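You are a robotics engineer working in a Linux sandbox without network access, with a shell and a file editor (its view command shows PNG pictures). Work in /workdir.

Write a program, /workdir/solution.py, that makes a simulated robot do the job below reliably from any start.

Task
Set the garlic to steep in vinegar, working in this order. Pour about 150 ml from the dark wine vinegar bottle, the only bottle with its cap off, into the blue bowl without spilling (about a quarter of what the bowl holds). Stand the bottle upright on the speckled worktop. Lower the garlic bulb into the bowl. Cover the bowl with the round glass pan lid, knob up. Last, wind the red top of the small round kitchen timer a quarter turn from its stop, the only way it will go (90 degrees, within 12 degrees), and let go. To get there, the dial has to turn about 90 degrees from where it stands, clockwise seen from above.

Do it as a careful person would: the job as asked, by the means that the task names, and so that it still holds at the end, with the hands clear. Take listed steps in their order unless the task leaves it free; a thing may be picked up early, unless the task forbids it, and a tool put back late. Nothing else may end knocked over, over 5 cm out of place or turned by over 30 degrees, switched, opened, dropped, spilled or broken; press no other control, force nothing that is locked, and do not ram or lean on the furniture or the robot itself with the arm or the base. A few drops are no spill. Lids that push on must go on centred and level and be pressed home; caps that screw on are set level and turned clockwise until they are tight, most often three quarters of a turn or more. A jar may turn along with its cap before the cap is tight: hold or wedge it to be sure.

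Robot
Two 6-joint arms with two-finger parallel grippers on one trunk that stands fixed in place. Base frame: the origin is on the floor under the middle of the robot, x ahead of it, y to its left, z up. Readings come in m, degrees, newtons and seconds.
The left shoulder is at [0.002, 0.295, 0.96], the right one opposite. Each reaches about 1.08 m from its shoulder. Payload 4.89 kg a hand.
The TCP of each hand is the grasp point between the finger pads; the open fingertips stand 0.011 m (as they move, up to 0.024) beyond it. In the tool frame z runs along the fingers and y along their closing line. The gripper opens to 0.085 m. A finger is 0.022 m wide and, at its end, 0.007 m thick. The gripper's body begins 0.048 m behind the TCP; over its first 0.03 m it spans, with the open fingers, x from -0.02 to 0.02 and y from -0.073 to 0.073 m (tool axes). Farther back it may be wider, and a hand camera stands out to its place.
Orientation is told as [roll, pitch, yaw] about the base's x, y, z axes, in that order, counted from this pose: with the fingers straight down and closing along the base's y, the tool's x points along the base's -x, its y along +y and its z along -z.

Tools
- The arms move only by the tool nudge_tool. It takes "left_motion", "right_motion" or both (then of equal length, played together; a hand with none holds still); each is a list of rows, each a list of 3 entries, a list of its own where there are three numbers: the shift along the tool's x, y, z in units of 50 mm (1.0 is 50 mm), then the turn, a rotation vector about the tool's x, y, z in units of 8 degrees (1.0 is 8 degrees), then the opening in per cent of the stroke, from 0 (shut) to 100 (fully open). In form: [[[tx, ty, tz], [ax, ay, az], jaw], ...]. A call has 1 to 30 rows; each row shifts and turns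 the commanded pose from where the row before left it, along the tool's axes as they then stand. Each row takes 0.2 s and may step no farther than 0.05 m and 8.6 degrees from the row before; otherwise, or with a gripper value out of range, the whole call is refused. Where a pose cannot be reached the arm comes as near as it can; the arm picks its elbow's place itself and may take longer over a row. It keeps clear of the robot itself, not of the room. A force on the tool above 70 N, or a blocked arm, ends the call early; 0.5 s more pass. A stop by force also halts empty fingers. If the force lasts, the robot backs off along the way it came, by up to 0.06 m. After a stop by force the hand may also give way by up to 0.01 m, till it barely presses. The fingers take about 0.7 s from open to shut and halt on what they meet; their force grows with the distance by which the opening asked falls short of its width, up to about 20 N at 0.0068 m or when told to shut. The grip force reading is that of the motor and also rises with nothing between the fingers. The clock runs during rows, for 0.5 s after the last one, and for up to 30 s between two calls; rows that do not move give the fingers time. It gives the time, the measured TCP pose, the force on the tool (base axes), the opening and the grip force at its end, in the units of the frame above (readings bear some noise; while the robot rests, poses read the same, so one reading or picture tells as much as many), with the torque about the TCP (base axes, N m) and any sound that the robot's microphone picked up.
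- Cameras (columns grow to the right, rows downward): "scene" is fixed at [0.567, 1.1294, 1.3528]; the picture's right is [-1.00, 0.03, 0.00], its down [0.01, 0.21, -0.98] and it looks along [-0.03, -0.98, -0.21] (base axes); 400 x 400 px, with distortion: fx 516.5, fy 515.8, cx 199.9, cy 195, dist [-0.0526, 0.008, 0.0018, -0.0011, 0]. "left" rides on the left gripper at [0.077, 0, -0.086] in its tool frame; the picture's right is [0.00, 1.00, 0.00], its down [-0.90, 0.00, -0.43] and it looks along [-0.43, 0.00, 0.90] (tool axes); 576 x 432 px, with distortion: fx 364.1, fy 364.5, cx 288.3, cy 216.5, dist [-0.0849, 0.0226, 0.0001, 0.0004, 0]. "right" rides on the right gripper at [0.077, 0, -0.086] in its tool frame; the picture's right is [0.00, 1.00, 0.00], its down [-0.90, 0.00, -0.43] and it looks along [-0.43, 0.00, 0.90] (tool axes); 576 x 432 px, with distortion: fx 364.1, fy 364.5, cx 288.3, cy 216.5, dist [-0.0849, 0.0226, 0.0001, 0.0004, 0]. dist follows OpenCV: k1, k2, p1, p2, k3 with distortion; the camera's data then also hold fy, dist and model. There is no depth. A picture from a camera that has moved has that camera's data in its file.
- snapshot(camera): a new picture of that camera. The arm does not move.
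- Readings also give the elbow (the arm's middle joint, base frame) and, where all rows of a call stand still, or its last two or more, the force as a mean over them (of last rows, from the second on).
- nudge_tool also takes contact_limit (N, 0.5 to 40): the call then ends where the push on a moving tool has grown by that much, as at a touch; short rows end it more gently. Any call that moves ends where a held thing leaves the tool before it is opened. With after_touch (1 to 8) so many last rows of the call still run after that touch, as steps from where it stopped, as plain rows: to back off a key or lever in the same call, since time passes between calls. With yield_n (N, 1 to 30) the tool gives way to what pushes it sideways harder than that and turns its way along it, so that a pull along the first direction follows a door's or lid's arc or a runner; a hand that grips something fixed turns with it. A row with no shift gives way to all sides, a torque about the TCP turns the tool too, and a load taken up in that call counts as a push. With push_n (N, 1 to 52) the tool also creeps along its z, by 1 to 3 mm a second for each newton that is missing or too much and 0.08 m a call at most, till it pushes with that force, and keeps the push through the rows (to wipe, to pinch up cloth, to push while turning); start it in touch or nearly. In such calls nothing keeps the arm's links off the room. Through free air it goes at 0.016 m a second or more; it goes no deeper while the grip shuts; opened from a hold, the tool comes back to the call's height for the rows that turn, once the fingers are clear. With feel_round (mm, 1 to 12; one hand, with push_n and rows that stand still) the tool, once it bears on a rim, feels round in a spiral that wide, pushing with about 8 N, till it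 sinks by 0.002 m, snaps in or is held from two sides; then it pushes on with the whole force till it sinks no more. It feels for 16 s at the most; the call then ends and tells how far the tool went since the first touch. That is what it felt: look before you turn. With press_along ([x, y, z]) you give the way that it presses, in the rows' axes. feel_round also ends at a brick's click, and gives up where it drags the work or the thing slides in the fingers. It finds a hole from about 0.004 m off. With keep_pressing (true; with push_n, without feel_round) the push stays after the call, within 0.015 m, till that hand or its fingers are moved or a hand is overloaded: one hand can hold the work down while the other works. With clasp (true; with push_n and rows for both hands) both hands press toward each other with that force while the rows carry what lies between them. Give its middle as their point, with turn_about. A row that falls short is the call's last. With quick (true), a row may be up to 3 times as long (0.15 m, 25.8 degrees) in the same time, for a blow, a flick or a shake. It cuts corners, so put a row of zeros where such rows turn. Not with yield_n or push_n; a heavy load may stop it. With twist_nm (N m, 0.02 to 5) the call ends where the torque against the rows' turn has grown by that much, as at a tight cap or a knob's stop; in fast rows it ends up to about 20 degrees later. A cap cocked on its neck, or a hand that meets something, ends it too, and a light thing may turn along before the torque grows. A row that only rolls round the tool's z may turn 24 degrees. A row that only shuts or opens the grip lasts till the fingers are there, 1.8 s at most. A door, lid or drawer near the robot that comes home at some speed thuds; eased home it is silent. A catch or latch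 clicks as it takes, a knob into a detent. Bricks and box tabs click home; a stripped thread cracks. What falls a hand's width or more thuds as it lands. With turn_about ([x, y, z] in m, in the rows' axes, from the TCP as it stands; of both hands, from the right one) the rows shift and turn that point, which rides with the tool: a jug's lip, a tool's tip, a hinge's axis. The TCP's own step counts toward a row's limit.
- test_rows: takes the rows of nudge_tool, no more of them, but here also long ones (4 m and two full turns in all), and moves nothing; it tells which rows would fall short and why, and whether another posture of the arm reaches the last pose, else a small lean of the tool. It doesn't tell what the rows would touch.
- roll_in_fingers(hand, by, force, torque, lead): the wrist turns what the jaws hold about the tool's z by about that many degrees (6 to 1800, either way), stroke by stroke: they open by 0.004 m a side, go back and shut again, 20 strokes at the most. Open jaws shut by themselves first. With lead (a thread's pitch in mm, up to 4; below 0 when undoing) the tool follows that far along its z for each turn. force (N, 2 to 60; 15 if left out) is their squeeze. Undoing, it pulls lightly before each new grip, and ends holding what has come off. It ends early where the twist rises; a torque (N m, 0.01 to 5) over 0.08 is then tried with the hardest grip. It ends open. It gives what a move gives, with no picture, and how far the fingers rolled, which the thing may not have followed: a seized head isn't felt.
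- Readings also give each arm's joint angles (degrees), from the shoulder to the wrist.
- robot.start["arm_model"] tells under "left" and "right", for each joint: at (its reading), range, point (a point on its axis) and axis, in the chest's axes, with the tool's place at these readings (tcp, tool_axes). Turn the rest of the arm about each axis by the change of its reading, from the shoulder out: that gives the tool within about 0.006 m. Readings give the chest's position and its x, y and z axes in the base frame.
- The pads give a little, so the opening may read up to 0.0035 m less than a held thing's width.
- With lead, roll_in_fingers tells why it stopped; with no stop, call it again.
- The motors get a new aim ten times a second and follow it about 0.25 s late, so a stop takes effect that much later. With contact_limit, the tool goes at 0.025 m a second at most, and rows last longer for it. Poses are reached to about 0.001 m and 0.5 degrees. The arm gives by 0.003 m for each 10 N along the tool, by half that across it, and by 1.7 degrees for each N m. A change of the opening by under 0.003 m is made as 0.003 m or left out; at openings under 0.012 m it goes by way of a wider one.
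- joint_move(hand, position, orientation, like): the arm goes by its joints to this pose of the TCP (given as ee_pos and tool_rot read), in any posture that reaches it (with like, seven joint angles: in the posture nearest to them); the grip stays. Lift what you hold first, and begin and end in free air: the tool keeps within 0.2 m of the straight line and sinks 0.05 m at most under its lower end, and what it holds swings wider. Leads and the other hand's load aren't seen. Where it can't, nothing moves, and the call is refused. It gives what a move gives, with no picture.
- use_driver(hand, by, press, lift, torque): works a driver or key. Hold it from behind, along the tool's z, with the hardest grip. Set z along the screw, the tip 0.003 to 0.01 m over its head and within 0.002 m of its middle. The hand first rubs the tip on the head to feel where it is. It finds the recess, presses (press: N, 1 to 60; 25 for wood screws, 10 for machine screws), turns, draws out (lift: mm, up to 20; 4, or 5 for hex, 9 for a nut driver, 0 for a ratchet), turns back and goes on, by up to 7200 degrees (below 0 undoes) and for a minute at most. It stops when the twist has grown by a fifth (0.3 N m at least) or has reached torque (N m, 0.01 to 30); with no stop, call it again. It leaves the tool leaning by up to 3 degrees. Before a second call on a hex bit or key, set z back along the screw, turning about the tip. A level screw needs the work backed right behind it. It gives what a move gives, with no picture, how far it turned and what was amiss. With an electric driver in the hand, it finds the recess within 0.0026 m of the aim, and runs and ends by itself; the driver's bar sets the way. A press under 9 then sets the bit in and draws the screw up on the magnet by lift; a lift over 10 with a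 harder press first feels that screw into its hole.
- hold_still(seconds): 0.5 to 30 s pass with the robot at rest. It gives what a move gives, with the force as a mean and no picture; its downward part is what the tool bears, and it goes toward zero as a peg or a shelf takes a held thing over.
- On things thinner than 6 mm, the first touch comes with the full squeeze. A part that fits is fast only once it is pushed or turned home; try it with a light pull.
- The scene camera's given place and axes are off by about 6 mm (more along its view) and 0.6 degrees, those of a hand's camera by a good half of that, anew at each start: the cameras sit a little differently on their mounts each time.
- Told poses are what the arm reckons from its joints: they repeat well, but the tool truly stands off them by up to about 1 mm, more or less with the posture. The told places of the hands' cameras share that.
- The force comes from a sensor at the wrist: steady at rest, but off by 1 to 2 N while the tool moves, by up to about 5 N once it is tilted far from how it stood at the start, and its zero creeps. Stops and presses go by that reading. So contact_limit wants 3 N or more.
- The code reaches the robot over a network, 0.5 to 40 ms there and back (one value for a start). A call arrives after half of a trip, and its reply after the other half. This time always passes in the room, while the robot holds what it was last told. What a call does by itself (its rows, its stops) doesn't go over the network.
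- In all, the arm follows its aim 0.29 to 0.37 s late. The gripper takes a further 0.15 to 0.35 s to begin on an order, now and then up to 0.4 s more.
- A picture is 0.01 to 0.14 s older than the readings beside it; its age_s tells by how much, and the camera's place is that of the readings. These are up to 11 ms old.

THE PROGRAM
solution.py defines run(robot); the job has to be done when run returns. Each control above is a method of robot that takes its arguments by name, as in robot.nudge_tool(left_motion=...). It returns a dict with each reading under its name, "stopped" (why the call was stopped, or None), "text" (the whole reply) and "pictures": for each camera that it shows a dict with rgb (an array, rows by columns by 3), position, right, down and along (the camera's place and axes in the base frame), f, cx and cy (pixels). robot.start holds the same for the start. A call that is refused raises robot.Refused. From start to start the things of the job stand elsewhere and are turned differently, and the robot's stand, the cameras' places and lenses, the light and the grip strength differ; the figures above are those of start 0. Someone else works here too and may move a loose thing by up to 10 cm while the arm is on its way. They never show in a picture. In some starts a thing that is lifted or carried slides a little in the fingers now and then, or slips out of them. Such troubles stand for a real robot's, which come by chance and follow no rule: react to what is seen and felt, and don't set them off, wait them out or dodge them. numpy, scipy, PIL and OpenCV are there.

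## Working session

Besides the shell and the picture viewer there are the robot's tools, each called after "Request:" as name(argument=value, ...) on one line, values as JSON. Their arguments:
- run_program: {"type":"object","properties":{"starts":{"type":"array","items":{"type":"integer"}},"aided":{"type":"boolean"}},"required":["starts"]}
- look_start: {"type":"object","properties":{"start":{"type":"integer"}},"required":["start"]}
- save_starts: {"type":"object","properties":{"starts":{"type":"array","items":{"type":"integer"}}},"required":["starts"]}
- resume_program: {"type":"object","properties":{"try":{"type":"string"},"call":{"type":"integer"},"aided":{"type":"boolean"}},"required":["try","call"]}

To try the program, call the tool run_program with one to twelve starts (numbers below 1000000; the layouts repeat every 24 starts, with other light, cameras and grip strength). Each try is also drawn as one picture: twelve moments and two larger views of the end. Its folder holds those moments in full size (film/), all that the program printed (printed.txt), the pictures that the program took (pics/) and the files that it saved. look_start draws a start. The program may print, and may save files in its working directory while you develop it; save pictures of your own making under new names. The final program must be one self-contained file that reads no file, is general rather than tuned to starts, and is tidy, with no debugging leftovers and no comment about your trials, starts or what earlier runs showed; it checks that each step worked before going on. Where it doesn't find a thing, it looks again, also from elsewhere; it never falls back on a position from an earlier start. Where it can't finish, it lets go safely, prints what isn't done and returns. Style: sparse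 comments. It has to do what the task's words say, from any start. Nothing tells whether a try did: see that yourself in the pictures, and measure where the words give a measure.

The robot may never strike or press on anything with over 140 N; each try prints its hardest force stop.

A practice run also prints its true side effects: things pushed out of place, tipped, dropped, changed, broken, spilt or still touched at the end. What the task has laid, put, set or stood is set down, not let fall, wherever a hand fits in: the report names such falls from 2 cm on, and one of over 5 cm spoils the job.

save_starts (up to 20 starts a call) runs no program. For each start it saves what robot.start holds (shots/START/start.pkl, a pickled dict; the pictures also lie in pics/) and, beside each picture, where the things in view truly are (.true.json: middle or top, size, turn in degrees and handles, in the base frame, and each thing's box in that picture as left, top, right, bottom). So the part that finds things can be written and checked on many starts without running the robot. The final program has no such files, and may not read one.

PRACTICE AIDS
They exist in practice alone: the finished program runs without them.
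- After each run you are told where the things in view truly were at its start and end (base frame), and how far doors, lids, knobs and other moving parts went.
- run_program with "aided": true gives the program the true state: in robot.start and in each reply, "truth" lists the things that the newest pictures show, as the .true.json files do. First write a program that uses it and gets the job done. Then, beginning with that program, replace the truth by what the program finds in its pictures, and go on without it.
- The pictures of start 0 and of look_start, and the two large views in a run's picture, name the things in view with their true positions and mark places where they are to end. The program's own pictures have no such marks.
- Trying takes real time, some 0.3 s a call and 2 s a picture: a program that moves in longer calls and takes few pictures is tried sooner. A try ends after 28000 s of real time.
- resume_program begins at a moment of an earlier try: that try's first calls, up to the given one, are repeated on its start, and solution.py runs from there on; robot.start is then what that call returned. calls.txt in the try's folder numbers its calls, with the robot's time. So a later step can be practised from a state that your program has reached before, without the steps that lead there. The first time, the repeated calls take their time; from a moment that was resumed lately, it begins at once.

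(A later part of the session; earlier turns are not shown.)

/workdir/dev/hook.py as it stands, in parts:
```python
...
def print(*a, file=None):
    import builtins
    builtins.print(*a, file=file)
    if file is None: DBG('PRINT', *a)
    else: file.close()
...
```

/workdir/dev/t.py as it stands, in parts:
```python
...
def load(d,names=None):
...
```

Request:
run_program(starts=[4817,20533,77120,131077,256003,409618,655371,901234])

```text
start 4817: the program ran to its end; ended at 283 s after 180 calls; force stops 0; side effects: none; picture: runs/023_start4817/film.png
truly, at the start (base frame, m): wine vinegar bottle middle [0.804, 0.11, 1.071], turned -159.0 degrees; cereal bowl middle [0.56, -0.14, 0.979], turned -90.0 degrees; garlic bulb middle [0.65, 0.082, 0.973], turned -58.0 degrees; saucepan lid middle [0.5, 0.068, 0.974], turned 87.0 degrees; dial middle [0.427, -0.239, 0.993], turned to 0.0 degrees (shut 0.0, open 355.0); mixer lid middle [0.72, -0.37, 1.26], turned -90.0 degrees; mixer jug middle [0.667, -0.37, 1.129], turned -90.0 degrees; mixer dial middle [0.529, -0.43, 0.989], turned to 0.0 degrees (shut 0.0, open 90.0); kitchen timer middle [0.427, -0.239, 0.962], turned -21.0 degrees; jug mixer plug middle [0.47, -0.628, 1.1], turned 180.0 degrees; front large ring knob middle [0.39, 0.54, 0.872], turned to 0.0 degrees (shut 0.0, open 150.0); jug mixer middle [0.694, -0.37, 1.101], turned -90.0 degrees; front small ring knob middle [0.39, 0.425, 0.872], turned to 0.0 degrees (shut 0.0, open 150.0); jug mixer cord middle [0.523, -0.584, 0.972]; wine vinegar bottle cap middle [0.72, -0.18, 0.954], turned -90.0 degrees; back small ring knob middle [0.39, 0.31, 0.872], turned to 0.0 degrees (shut 0.0, open 150.0)
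truly, at the end (base frame, m): wine vinegar bottle middle [0.785, 0.108, 1.071], turned -160.0 degrees; cereal bowl middle [0.56, -0.14, 0.979], turned -90.0 degrees; corner worktop top [0.68, -0.24, 0.945], turned -90.0 degrees; garlic bulb middle [0.558, -0.141, 0.981], turned -77.0 degrees; saucepan lid middle [0.558, -0.141, 1.042], turned 97.0 degrees; dial middle [0.428, -0.24, 0.993], turned to 86.9 degrees (shut 0.0, open 355.0); jug mixer plug middle [0.47, -0.628, 1.1], turned 180.0 degrees; mixer lid middle [0.72, -0.37, 1.26], turned -90.0 degrees; mixer jug middle [0.667, -0.37, 1.129], turned -90.0 degrees; mixer dial middle [0.529, -0.43, 0.989], turned to 0.0 degrees (shut 0.0, open 90.0); kitchen timer middle [0.428, -0.24, 0.962], turned -24.0 degrees; jug mixer cord middle [0.523, -0.584, 0.972]; jug mixer middle [0.694, -0.37, 1.101], turned -90.0 degrees
truly, parts that move: dial turns from 0 (shut) to 355 (open) degrees: 0 at the start, 0 to 87.6 on the way, 86.9 at the end; mixer dial turns from 0 (shut) to 90 (open) degrees: 0 at the start, 0 to 0 on the way, 0 at the end; front large ring knob turns from 0 (shut) to 150 (open) degrees: 0 at the start, 0 to 0 on the way, 0 at the end; front small ring knob turns from 0 (shut) to 150 (open) degrees: 0 at the start, 0 to 0 on the way, 0 at the end; back small ring knob turns from 0 (shut) to 150 (open) degrees: 0 at the start, 0 to 0 on the way, 0 at the end; back large ring knob turns from 0 (shut) to 150 (open) degrees: 0 at the start, 0 to 0 on the way, 0 at the end; top corner unit drawer slides from 0 (shut) to 475 (open) mm: 0 at the start, 0 to 0 on the way, 0 at the end
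Done: about 147 ml poured, timer wound by 92 degrees

start 20533: the program ran to its end; ended at 324 s after 202 calls; force stops 0; side effects: none; picture: runs/023_start20533/film.png
truly, at the start (base frame, m): wine vinegar bottle middle [0.804, 0.11, 1.071], turned -159.0 degrees; cereal bowl middle [0.56, -0.14, 0.979], turned -90.0 degrees; corner worktop top [0.68, -0.24, 0.945], turned -90.0 degrees; garlic bulb middle [0.671, 0.083, 0.973], turned -173.0 degrees; saucepan lid middle [0.5, 0.04, 0.974], turned -90.0 degrees; dial middle [0.488, -0.292, 0.993], turned to 0.0 degrees (shut 0.0, open 355.0); kitchen timer middle [0.488, -0.292, 0.962], turned -98.0 degrees; front large ring knob middle [0.39, 0.54, 0.872], turned to 0.0 degrees (shut 0.0, open 150.0); mixer lid middle [0.72, -0.37, 1.26], turned -90.0 degrees; mixer jug middle [0.668, -0.37, 1.129], turned -90.0 degrees; front small ring knob middle [0.39, 0.425, 0.872], turned to 0.0 degrees (shut 0.0, open 150.0); mixer dial middle [0.529, -0.43, 0.989], turned to 0.0 degrees (shut 0.0, open 90.0)
truly, at the end (base frame, m): wine vinegar bottle middle [0.783, 0.108, 1.071], turned -162.0 degrees; cereal bowl middle [0.56, -0.14, 0.979], turned -90.0 degrees; corner worktop top [0.68, -0.24, 0.945], turned -90.0 degrees; garlic bulb middle [0.559, -0.139, 0.981], turned 175.0 degrees; saucepan lid middle [0.561, -0.14, 1.042], turned -146.0 degrees; dial middle [0.487, -0.291, 0.993], turned to 89.0 degrees (shut 0.0, open 355.0); jug mixer plug middle [0.47, -0.628, 1.1], turned -180.0 degrees; mixer lid middle [0.72, -0.37, 1.26], turned -90.0 degrees; mixer jug middle [0.668, -0.37, 1.129], turned -90.0 degrees; mixer dial middle [0.529, -0.43, 0.989], turned to 0.0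 degrees (shut 0.0, open 90.0); kitchen timer middle [0.487, -0.291, 0.962], turned -99.0 degrees; jug mixer cord middle [0.523, -0.584, 0.972]; jug mixer middle [0.694, -0.37, 1.101], turned -90.0 degrees; back small ring knob middle [0.39, 0.31, 0.872], turned to 0.0 degrees (shut 0.0, open 150.0); back large ring knob middle [0.39, 0.195, 0.872], turned to 0.0 degrees (shut 0.0, open 150.0); front small ring knob middle [0.39, 0.425, 0.872], turned to 0.0 degrees (shut 0.0, open 150.0)
truly, parts that move: dial turns from 0 (shut) to 355 (open) degrees: 0 at the start, 0 to 90.1 on the way, 89 at the end; front large ring knob turns from 0 (shut) to 150 (open) degrees: 0 at the start, 0 to 0 on the way, 0 at the end; front small ring knob turns from 0 (shut) to 150 (open) degrees: 0 at the start, 0 to 0 on the way, 0 at the end; mixer dial turns from 0 (shut) to 90 (open) degrees: 0 at the start, 0 to 0 on the way, 0 at the end; back small ring knob turns from 0 (shut) to 150 (open) degrees: 0 at the start, 0 to 0 on the way, 0 at the end; back large ring knob turns from 0 (shut) to 150 (open) degrees: 0 at the start, 0 to 0 on the way, 0 at the end; top corner unit drawer slides from 0 (shut) to 475 (open) mm: 0 at the start, 0 to 0 on the way, 0 at the end
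Done: about 157 ml poured, timer wound by 92 degrees

start 77120: the program ran to its end; ended at 305 s after 193 calls; force stops 0; side effects: none; picture: runs/023_start77120/film.png
truly, at the start (base frame, m): wine vinegar bottle middle [0.752, 0.117, 1.071], turned -93.0 degrees; cereal bowl middle [0.538, -0.148, 0.979], turned -7.0 degrees; corner worktop top [0.68, -0.24, 0.945], turned -90.0 degrees; garlic bulb middle [0.762, 0.025, 0.973], turned -90.0 degrees; saucepan lid middle [0.513, 0.07, 0.974], turned -65.0 degrees; dial middle [0.412, -0.437, 0.993], turned to 0.0 degrees (shut 0.0, open 355.0); mixer jug middle [0.667, -0.37, 1.129], turned -90.0 degrees; mixer dial middle [0.529, -0.43, 0.989], turned to 0.0 degrees (shut 0.0, open 90.0); kitchen timer middle [0.412, -0.437, 0.962], turned 74.0 degrees; front large ring knob middle [0.39, 0.54, 0.872], turned to 0.0 degrees (shut 0.0, open 150.0); jug mixer middle [0.694, -0.37, 1.101], turned -90.0 degrees; front small ring knob middle [0.39, 0.425, 0.872], turned to 0.0 degrees (shut 0.0, open 150.0); bicarbonate lid middle [0.728, -0.05, 1.061], turned -162.0 degrees
truly, at the end (base frame, m): wine vinegar bottle middle [0.639, -0.036, 1.071], turned -105.0 degrees; cereal bowl middle [0.538, -0.148, 0.979], turned -7.0 degrees; corner worktop top [0.68, -0.24, 0.945], turned -90.0 degrees; garlic bulb middle [0.531, -0.141, 0.981], turned -88.0 degrees; saucepan lid middle [0.537, -0.148, 1.042], turned -45.0 degrees; dial middle [0.411, -0.437, 0.993], turned to 90.7 degrees (shut 0.0, open 355.0); jug mixer plug middle [0.47, -0.628, 1.1], turned 180.0 degrees; mixer lid middle [0.72, -0.37, 1.26], turned -90.0 degrees; mixer jug middle [0.667, -0.37, 1.129], turned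 -90.0 degrees; mixer dial middle [0.529, -0.43, 0.989], turned to 0.0 degrees (shut 0.0, open 90.0); kitchen timer middle [0.411, -0.437, 0.962], turned 74.0 degrees; jug mixer cord middle [0.523, -0.584, 0.972]; jug mixer middle [0.694, -0.37, 1.101], turned -90.0 degrees; back small ring knob middle [0.39, 0.31, 0.872], turned to 0.0 degrees (shut 0.0, open 150.0); back large ring knob middle [0.39, 0.195, 0.872], turned to 0.0 degrees (shut 0.0, open 150.0); front small ring knob middle [0.39, 0.425, 0.872], turned to 0.0 degrees (shut 0.0, open 150.0)
truly, parts that move: dial turns from 0 (shut) to 355 (open) degrees: 0 at the start, 0 to 91.5 on the way, 90.7 at the end; mixer dial turns from 0 (shut) to 90 (open) degrees: 0 at the start, 0 to 0 on the way, 0 at the end; front large ring knob turns from 0 (shut) to 150 (open) degrees: 0 at the start, 0 to 0 on the way, 0 at the end; front small ring knob turns from 0 (shut) to 150 (open) degrees: 0 at the start, 0 to 0 on the way, 0 at the end; back small ring knob turns from 0 (shut) to 150 (open) degrees: 0 at the start, 0 to 0 on the way, 0 at the end; back large ring knob turns from 0 (shut) to 150 (open) degrees: 0 at the start, 0 to 0 on the way, 0 at the end; top corner unit drawer slides from 0 (shut) to 475 (open) mm: 0 at the start, 0 to 0 on the way, 0 at the end; oven temperature dial turns from 0 (shut) to 260 (open) degrees: 0 at the start, 0 to 0 on the way, 0 at the end
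Done: about 147 ml poured, timer wound by 92 degrees

start 131077: the program ran to its end; ended at 280 s after 186 calls; force stops 0; side effects: none; picture: runs/023_start131077/film.png
truly, at the start (base frame, m): wine vinegar bottle middle [0.804, 0.11, 1.071], turned -159.0 degrees; cereal bowl middle [0.56, -0.14, 0.979], turned -90.0 degrees; corner worktop top [0.68, -0.24, 0.945], turned -90.0 degrees; garlic bulb middle [0.671, 0.083, 0.973], turned -173.0 degrees; saucepan lid middle [0.5, 0.04, 0.974], turned -90.0 degrees; dial middle [0.488, -0.292, 0.993], turned to 0.0 degrees (shut 0.0, open 355.0); mixer lid middle [0.72, -0.37, 1.26], turned -90.0 degrees; mixer jug middle [0.668, -0.37, 1.129], turned -90.0 degrees; kitchen timer middle [0.488, -0.292, 0.962], turned -98.0 degrees; back large ring knob middle [0.39, 0.195, 0.872], turned to 0.0 degrees (shut 0.0, open 150.0); mixer dial middle [0.529, -0.43, 0.989], turned to 0.0 degrees (shut 0.0, open 90.0); jug mixer plug middle [0.47, -0.628, 1.1], turned -180.0 degrees; back small ring knob middle [0.39, 0.31, 0.872], turned to 0.0 degrees (shut 0.0, open 150.0); bicarbonate lid middle [0.728, -0.05, 1.061], turned -162.0 degrees
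truly, at the end (base frame, m): wine vinegar bottle middle [0.783, 0.106, 1.071], turned -159.0 degrees; cereal bowl middle [0.56, -0.14, 0.979], turned -90.0 degrees; corner worktop top [0.68, -0.24, 0.945], turned -90.0 degrees; garlic bulb middle [0.559, -0.141, 0.981], turned 167.0 degrees; saucepan lid middle [0.558, -0.141, 1.042], turned -140.0 degrees; dial middle [0.486, -0.293, 0.993], turned to 90.5 degrees (shut 0.0, open 355.0); jug mixer plug middle [0.47, -0.628, 1.1], turned -180.0 degrees; mixer lid middle [0.72, -0.37, 1.26], turned -90.0 degrees; mixer jug middle [0.668, -0.37, 1.129], turned -90.0 degrees; mixer dial middle [0.529, -0.43, 0.989], turned to 0.0 degrees (shut 0.0, open 90.0); kitchen timer middle [0.486, -0.293, 0.962], turned -98.0 degrees; jug mixer cord middle [0.523, -0.584, 0.972]; jug mixer middle [0.694, -0.37, 1.101], turned -90.0 degrees
truly, parts that move: dial turns from 0 (shut) to 355 (open) degrees: 0 at the start, 0 to 91.3 on the way, 90.5 at the end; back large ring knob turns from 0 (shut) to 150 (open) degrees: 0 at the start, 0 to 0 on the way, 0 at the end; mixer dial turns from 0 (shut) to 90 (open) degrees: 0 at the start, 0 to 0 on the way, 0 at the end; back small ring knob turns from 0 (shut) to 150 (open) degrees: 0 at the start, 0 to 0 on the way, 0 at the end; front small ring knob turns from 0 (shut) to 150 (open) degrees: 0 at the start, 0 to 0 on the way, 0 at the end; top corner unit drawer slides from 0 (shut) to 475 (open) mm: 0 at the start, 0 to 0 on the way, 0 at the end
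Done: about 157 ml poured, timer wound by 92 degrees

start 256003: the program ran to its end; ended at 287 s after 179 calls; force stops 0; side effects: none; picture: runs/023_start256003/film.png
truly, at the start (base frame, m): wine vinegar bottle middle [0.782, 0.066, 1.071], turned -7.0 degrees; cereal bowl middle [0.56, -0.19, 0.979], turned -90.0 degrees; corner worktop top [0.68, -0.29, 0.945], turned -90.0 degrees; garlic bulb middle [0.67, 0.033, 0.973], turned 134.0 degrees; saucepan lid middle [0.5, -0.01, 0.974], turned -90.0 degrees; dial middle [0.43, -0.282, 0.993], turned to 0.0 degrees (shut 0.0, open 355.0); kitchen timer middle [0.43, -0.282, 0.962], turned 110.0 degrees; front large ring knob middle [0.39, 0.49, 0.872], turned to 0.0 degrees (shut 0.0, open 150.0); mixer lid middle [0.72, -0.42, 1.26], turned -90.0 degrees
truly, at the end (base frame, m): wine vinegar bottle middle [0.751, 0.049, 1.071], turned 3.0 degrees; cereal bowl middle [0.56, -0.19, 0.979], turned -90.0 degrees; corner worktop top [0.68, -0.29, 0.945], turned -90.0 degrees; garlic bulb middle [0.558, -0.185, 0.981], turned 103.0 degrees; saucepan lid middle [0.561, -0.191, 1.042], turned -50.0 degrees; dial middle [0.43, -0.283, 0.993], turned to 87.1 degrees (shut 0.0, open 355.0); mixer lid middle [0.72, -0.42, 1.26], turned -90.0 degrees; mixer jug middle [0.667, -0.42, 1.129], turned -90.0 degrees; mixer dial middle [0.529, -0.48, 0.989], turned to 0.0 degrees (shut 0.0, open 90.0); jug mixer plug middle [0.47, -0.678, 1.1], turned 180.0 degrees; kitchen timer middle [0.43, -0.283, 0.962], turned 107.0 degrees; jug mixer cord middle [0.523, -0.634, 0.972]; jug mixer middle [0.694, -0.42, 1.101], turned -90.0 degrees
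truly, parts that move: dial turns from 0 (shut) to 355 (open) degrees: 0 at the start, 0 to 87.7 on the way, 87.1 at the end; front large ring knob turns from 0 (shut) to 150 (open) degrees: 0 at the start, 0 to 0 on the way, 0 at the end; back small ring knob turns from 0 (shut) to 150 (open) degrees: 0 at the start, 0 to 0 on the way, 0 at the end; front small ring knob turns from 0 (shut) to 150 (open) degrees: 0 at the start, 0 to 0 on the way, 0 at the end; back large ring knob turns from 0 (shut) to 150 (open) degrees: 0 at the start, 0 to 0 on the way, 0 at the end; mixer dial turns from 0 (shut) to 90 (open) degrees: 0 at the start, 0 to 0 on the way, 0 at the end; oven temperature dial turns from 0 (shut) to 260 (open) degrees: 0 at the start, 0 to 0 on the way, 0 at the end; top corner unit drawer slides from 0 (shut) to 475 (open) mm: 0 at the start, 0 to 0 on the way, 0 at the end
Done: about 144 ml poured, timer wound by 92 degrees

start 409618: the program ran to its end; ended at 323 s after 206 calls; force stops 0; side effects: none; picture: runs/023_start409618/film.png
truly, at the start (base frame, m): wine vinegar bottle middle [0.854, 0.06, 1.071], turned -159.0 degrees; cereal bowl middle [0.64, -0.201, 0.979], turned 2.0 degrees; garlic bulb middle [0.721, -0.012, 0.973], turned 75.0 degrees; saucepan lid middle [0.562, 0.013, 0.974], turned -78.0 degrees; dial middle [0.477, -0.331, 0.993], turned to 0.0 degrees (shut 0.0, open 355.0); kitchen timer middle [0.477, -0.331, 0.962], turned 170.0 degrees; mixer dial middle [0.579, -0.48, 0.989], turned to 0.0 degrees (shut 0.0, open 90.0); mixer jug middle [0.718, -0.42, 1.129], turned -90.0 degrees; jug mixer plug middle [0.52, -0.678, 1.1], turned -180.0 degrees; front large ring knob middle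 [0.44, 0.49, 0.872], turned to 0.0 degrees (shut 0.0, open 150.0); jug mixer middle [0.744, -0.42, 1.101], turned -90.0 degrees; jug mixer cord middle [0.573, -0.634, 0.972]; front small ring knob middle [0.44, 0.375, 0.872], turned to 0.0 degrees (shut 0.0, open 150.0)
truly, at the end (base frame, m): wine vinegar bottle middle [0.831, 0.048, 1.071], turned -154.0 degrees; cereal bowl middle [0.64, -0.201, 0.979], turned 2.0 degrees; garlic bulb middle [0.641, -0.203, 0.981], turned 55.0 degrees; saucepan lid middle [0.641, -0.198, 1.042], turned -36.0 degrees; dial middle [0.477, -0.331, 0.993], turned to 88.8 degrees (shut 0.0, open 355.0); kitchen timer middle [0.477, -0.331, 0.962], turned 168.0 degrees; jug mixer plug middle [0.52, -0.678, 1.1], turned -180.0 degrees; mixer lid middle [0.77, -0.42, 1.26], turned -90.0 degrees; mixer dial middle [0.579, -0.48, 0.989], turned to 0.0 degrees (shut 0.0, open 90.0); mixer jug middle [0.718, -0.42, 1.129], turned -90.0 degrees; back small ring knob middle [0.44, 0.26, 0.872], turned to 0.0 degrees (shut 0.0, open 150.0); front small ring knob middle [0.44, 0.375, 0.872], turned to 0.0 degrees (shut 0.0, open 150.0); jug mixer cord middle [0.573, -0.634, 0.972]; back large ring knob middle [0.44, 0.145, 0.872], turned to 0.0 degrees (shut 0.0, open 150.0)
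truly, parts that move: dial turns from 0 (shut) to 355 (open) degrees: 0 at the start, 0 to 89.6 on the way, 88.8 at the end; mixer dial turns from 0 (shut) to 90 (open) degrees: 0 at the start, 0 to 0 on the way, 0 at the end; front large ring knob turns from 0 (shut) to 150 (open) degrees: 0 at the start, 0 to 0 on the way, 0 at the end; front small ring knob turns from 0 (shut) to 150 (open) degrees: 0 at the start, 0 to 0 on the way, 0 at the end; back small ring knob turns from 0 (shut) to 150 (open) degrees: 0 at the start, 0 to 0 on the way, 0 at the end; back large ring knob turns from 0 (shut) to 150 (open) degrees: 0 at the start, 0 to 0 on the way, 0 at the end; top corner unit drawer slides from 0 (shut) to 475 (open) mm: 0 at the start, 0 to 0 on the way, 0 at the end; oven temperature dial turns from 0 (shut) to 260 (open) degrees: 0 at the start, 0 to 0 on the way, 0 at the end
cover_bowl: the left arm was held up: out of reach
Done: about 145 ml poured, timer wound by 92 degrees

start 655371: the program ran to its end; ended at 284 s after 188 calls; force stops 0; side effects: none; picture: runs/023_start655371/film.png
truly, at the start (base frame, m): wine vinegar bottle middle [0.804, 0.11, 1.071], turned -159.0 degrees; cereal bowl middle [0.485, -0.145, 0.979], turned 4.0 degrees; garlic bulb middle [0.762, 0.025, 0.973], turned -90.0 degrees; saucepan lid middle [0.5, 0.04, 0.974], turned -90.0 degrees; dial middle [0.443, -0.424, 0.993], turned to 0.0 degrees (shut 0.0, open 355.0); mixer lid middle [0.72, -0.37, 1.26], turned -90.0 degrees; mixer jug middle [0.668, -0.37, 1.129], turned -90.0 degrees; kitchen timer middle [0.443, -0.424, 0.962], turned -179.0 degrees; mixer dial middle [0.529, -0.43, 0.989], turned to 0.0 degrees (shut 0.0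, open 90.0); jug mixer plug middle [0.47, -0.628, 1.1], turned -180.0 degrees; jug mixer middle [0.694, -0.37, 1.101], turned -90.0 degrees; front large ring knob middle [0.39, 0.54, 0.872], turned to 0.0 degrees (shut 0.0, open 150.0)
truly, at the end (base frame, m): wine vinegar bottle middle [0.639, -0.097, 1.071], turned 171.0 degrees; cereal bowl middle [0.485, -0.145, 0.979], turned 4.0 degrees; corner worktop top [0.68, -0.24, 0.945], turned -90.0 degrees; garlic bulb middle [0.497, -0.155, 0.979], turned -106.0 degrees; saucepan lid middle [0.485, -0.147, 1.042], turned -110.0 degrees; dial middle [0.443, -0.424, 0.993], turned to 90.7 degrees (shut 0.0, open 355.0); jug mixer plug middle [0.47, -0.628, 1.1], turned -180.0 degrees; mixer lid middle [0.72, -0.37, 1.26], turned -90.0 degrees; mixer jug middle [0.668, -0.37, 1.129], turned -90.0 degrees; mixer dial middle [0.529, -0.43, 0.989], turned to 0.0 degrees (shut 0.0, open 90.0); kitchen timer middle [0.443, -0.424, 0.962], turned -179.0 degrees; jug mixer cord middle [0.523, -0.584, 0.972]; jug mixer middle [0.694, -0.37, 1.101], turned -90.0 degrees
truly, parts that move: dial turns from 0 (shut) to 355 (open) degrees: 0 at the start, 0 to 91.5 on the way, 90.7 at the end; mixer dial turns from 0 (shut) to 90 (open) degrees: 0 at the start, 0 to 0 on the way, 0 at the end; front large ring knob turns from 0 (shut) to 150 (open) degrees: 0 at the start, 0 to 0 on the way, 0 at the end; back small ring knob turns from 0 (shut) to 150 (open) degrees: 0 at the start, 0 to 0 on the way, 0 at the end; front small ring knob turns from 0 (shut) to 150 (open) degrees: 0 at the start, 0 to 0 on the way, 0 at the end; back large ring knob turns from 0 (shut) to 150 (open) degrees: 0 at the start, 0 to 0 on the way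, 0 at the end; top corner unit drawer slides from 0 (shut) to 475 (open) mm: 0 at the start, 0 to 0 on the way, 0 at the end; oven temperature dial turns from 0 (shut) to 260 (open) degrees: 0 at the start, 0 to 0 on the way, 0 at the end
Done: about 156 ml poured, timer wound by 92 degrees

start 901234: the program ran to its end; ended at 290 s after 182 calls; force stops 0; side effects: none; picture: runs/023_start901234/film.png
truly, at the start (base frame, m): wine vinegar bottle middle [0.854, 0.06, 1.071], turned -159.0 degrees; cereal bowl middle [0.64, -0.201, 0.979], turned 2.0 degrees; corner worktop top [0.73, -0.29, 0.945], turned -90.0 degrees; garlic bulb middle [0.721, -0.012, 0.973], turned 75.0 degrees; saucepan lid middle [0.562, 0.013, 0.974], turned -78.0 degrees; dial middle [0.477, -0.331, 0.993], turned to 0.0 degrees (shut 0.0, open 355.0); kitchen timer middle [0.477, -0.331, 0.962], turned 170.0 degrees; front large ring knob middle [0.44, 0.49, 0.872], turned to 0.0 degrees (shut 0.0, open 150.0); mixer lid middle [0.77, -0.42, 1.26], turned -90.0 degrees; front small ring knob middle [0.44, 0.375, 0.872], turned to 0.0 degrees (shut 0.0, open 150.0); mixer jug middle [0.717, -0.42, 1.129], turned -90.0 degrees; mixer dial middle [0.579, -0.48, 0.989], turned to 0.0 degrees (shut 0.0, open 90.0)
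truly, at the end (base frame, m): wine vinegar bottle middle [0.83, 0.059, 1.071], turned -151.0 degrees; cereal bowl middle [0.64, -0.201, 0.979], turned 2.0 degrees; corner worktop top [0.73, -0.29, 0.945], turned -90.0 degrees; garlic bulb middle [0.64, -0.203, 0.981], turned 65.0 degrees; saucepan lid middle [0.64, -0.198, 1.042], turned -118.0 degrees; dial middle [0.477, -0.331, 0.993], turned to 89.8 degrees (shut 0.0, open 355.0); kitchen timer middle [0.477, -0.331, 0.962], turned 169.0 degrees; jug mixer plug middle [0.52, -0.678, 1.1], turned 180.0 degrees; mixer lid middle [0.77, -0.42, 1.26], turned -90.0 degrees; mixer dial middle [0.579, -0.48, 0.989], turned to 0.0 degrees (shut 0.0, open 90.0); mixer jug middle [0.717, -0.42, 1.129], turned -90.0 degrees; jug mixer cord middle [0.573, -0.634, 0.972]
truly, parts that move: dial turns from 0 (shut) to 355 (open) degrees: 0 at the start, 0 to 90.6 on the way, 89.8 at the end; front large ring knob turns from 0 (shut) to 150 (open) degrees: 0 at the start, 0 to 0 on the way, 0 at the end; front small ring knob turns from 0 (shut) to 150 (open) degrees: 0 at the start, 0 to 0 on the way, 0 at the end; mixer dial turns from 0 (shut) to 90 (open) degrees: 0 at the start, 0 to 0 on the way, 0 at the end; back small ring knob turns from 0 (shut) to 150 (open) degrees: 0 at the start, 0 to 0 on the way, 0 at the end; back large ring knob turns from 0 (shut) to 150 (open) degrees: 0 at the start, 0 to 0 on the way, 0 at the end; top corner unit drawer slides from 0 (shut) to 475 (open) mm: 0 at the start, 0 to 0 on the way, 0 at the end
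Done: about 154 ml poured, timer wound by 92 degrees
```

```bash
cd /workdir/runs/023_start409618 && tail -n 66 calls.txt | awk '{printf "%s:%s:%s ", $1,$2,substr($4,1,2)}'; echo; python3 - <<'E'
import cv2, numpy as np, glob, json
fs=sorted(glob.glob('pics/*_left.png'))[-18:]
ims=[]
for f in fs:
    j=json.load(open(f[:-4]+'.json')); print(f[5:8], j['position'], j['along'])
    im=cv2.resize(cv2.imread(f),(256,192),interpolation=cv2.INTER_AREA); cv2.putText(im,f[5:8],(5,20),0,.7,(0,255,0),2); ims.append(im)
cv2.imwrite('/workdir/dev/m.png',np.vstack([np.hstack(ims[k:k+6]) for k in range(0,18,6)]))
E
```

```text
141:213.9:nu 142:213.9:sn 143:217.7:nu 144:217.7:sn 145:220.2:nu 146:220.2:sn 147:222.7:nu 148:222.7:sn 149:225.8:nu 150:228.9:nu 151:229.9:nu 152:232.8:nu 153:232.8:sn 154:236.0:nu 155:236.0:sn 156:238.5:nu 157:238.5:sn 158:241.1:nu 159:241.1:sn 160:243.7:nu 161:243.7:sn 162:246.3:nu 163:248.4:nu 164:250.6:nu 165:255.0:nu 166:255.0:sn 167:257.2:nu 168:257.3:sn 169:259.5:nu 170:260.7:nu 171:263.2:nu 172:265.7:nu 173:265.7:sn 174:268.3:nu 175:268.3:sn 176:270.9:nu 177:271.0:sn 178:273.6:nu 179:273.6:sn 180:276.4:nu 181:278.4:nu 182:280.7:nu 183:283.5:nu 184:283.5:sn 185:285.8:nu 186:285.8:sn 187:288.7:nu 188:290.0:nu 189:292.8:nu 190:292.8:sn 191:293.2:sn 192:297.8:nu 193:300.9:nu 194:300.9:sn 195:303.4:nu 196:303.4:sn 197:305.9:nu 198:305.9:sn 199:308.3:nu 200:310.2:nu 201:310.2:sn 202:316.5:nu 203:316.5:sn 204:318.2:nu 205:320.6:nu 206:323.4:nu 
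167 [0.5455, -0.1222, 1.1727] [0.4714, -0.4013, -0.7853]
169 [0.549, -0.1265, 1.1456] [0.4831, -0.3991, -0.7793]
172 [0.555, -0.1303, 1.1187] [0.4773, -0.4025, -0.7812]
177 [0.5471, -0.1247, 1.1588] [0.4767, -0.4018, -0.7819]
180 [0.464, 0.0676, 1.1851] [0.5035, -0.2884, -0.8144]
182 [0.4694, 0.0658, 1.1596] [0.5033, -0.2878, -0.8148]
184 [0.473, 0.0641, 1.133] [0.5036, -0.2876, -0.8147]
186 [0.477, 0.0613, 1.1051] [0.5041, -0.2975, -0.8108]
192 [0.5504, -0.1823, 1.1845] [0.5674, -0.1015, -0.8171]
194 [0.55, -0.1824, 1.165] [0.568, -0.1018, -0.8168]
200 [0.5363, -0.1106, 1.2355] [0.527, -0.444, -0.7247]
202 [0.5421, -0.1177, 1.211] [0.5268, -0.4433, -0.7252]
204 [0.5479, -0.1228, 1.1849] [0.5257, -0.4424, -0.7265]
206 [0.5546, -0.1283, 1.1596] [0.5301, -0.4383, -0.7259]
212 [0.5447, -0.1621, 1.1717] [0.643, -0.2412, -0.7269]
214 [0.5439, -0.1624, 1.1521] [0.6486, -0.2378, -0.7231]
218 [0.5115, -0.1526, 1.2366] [0.6467, -0.2314, -0.7268]
219 [0.5115, -0.1526, 1.2365] [0.6466, -0.2313, -0.7269]
```

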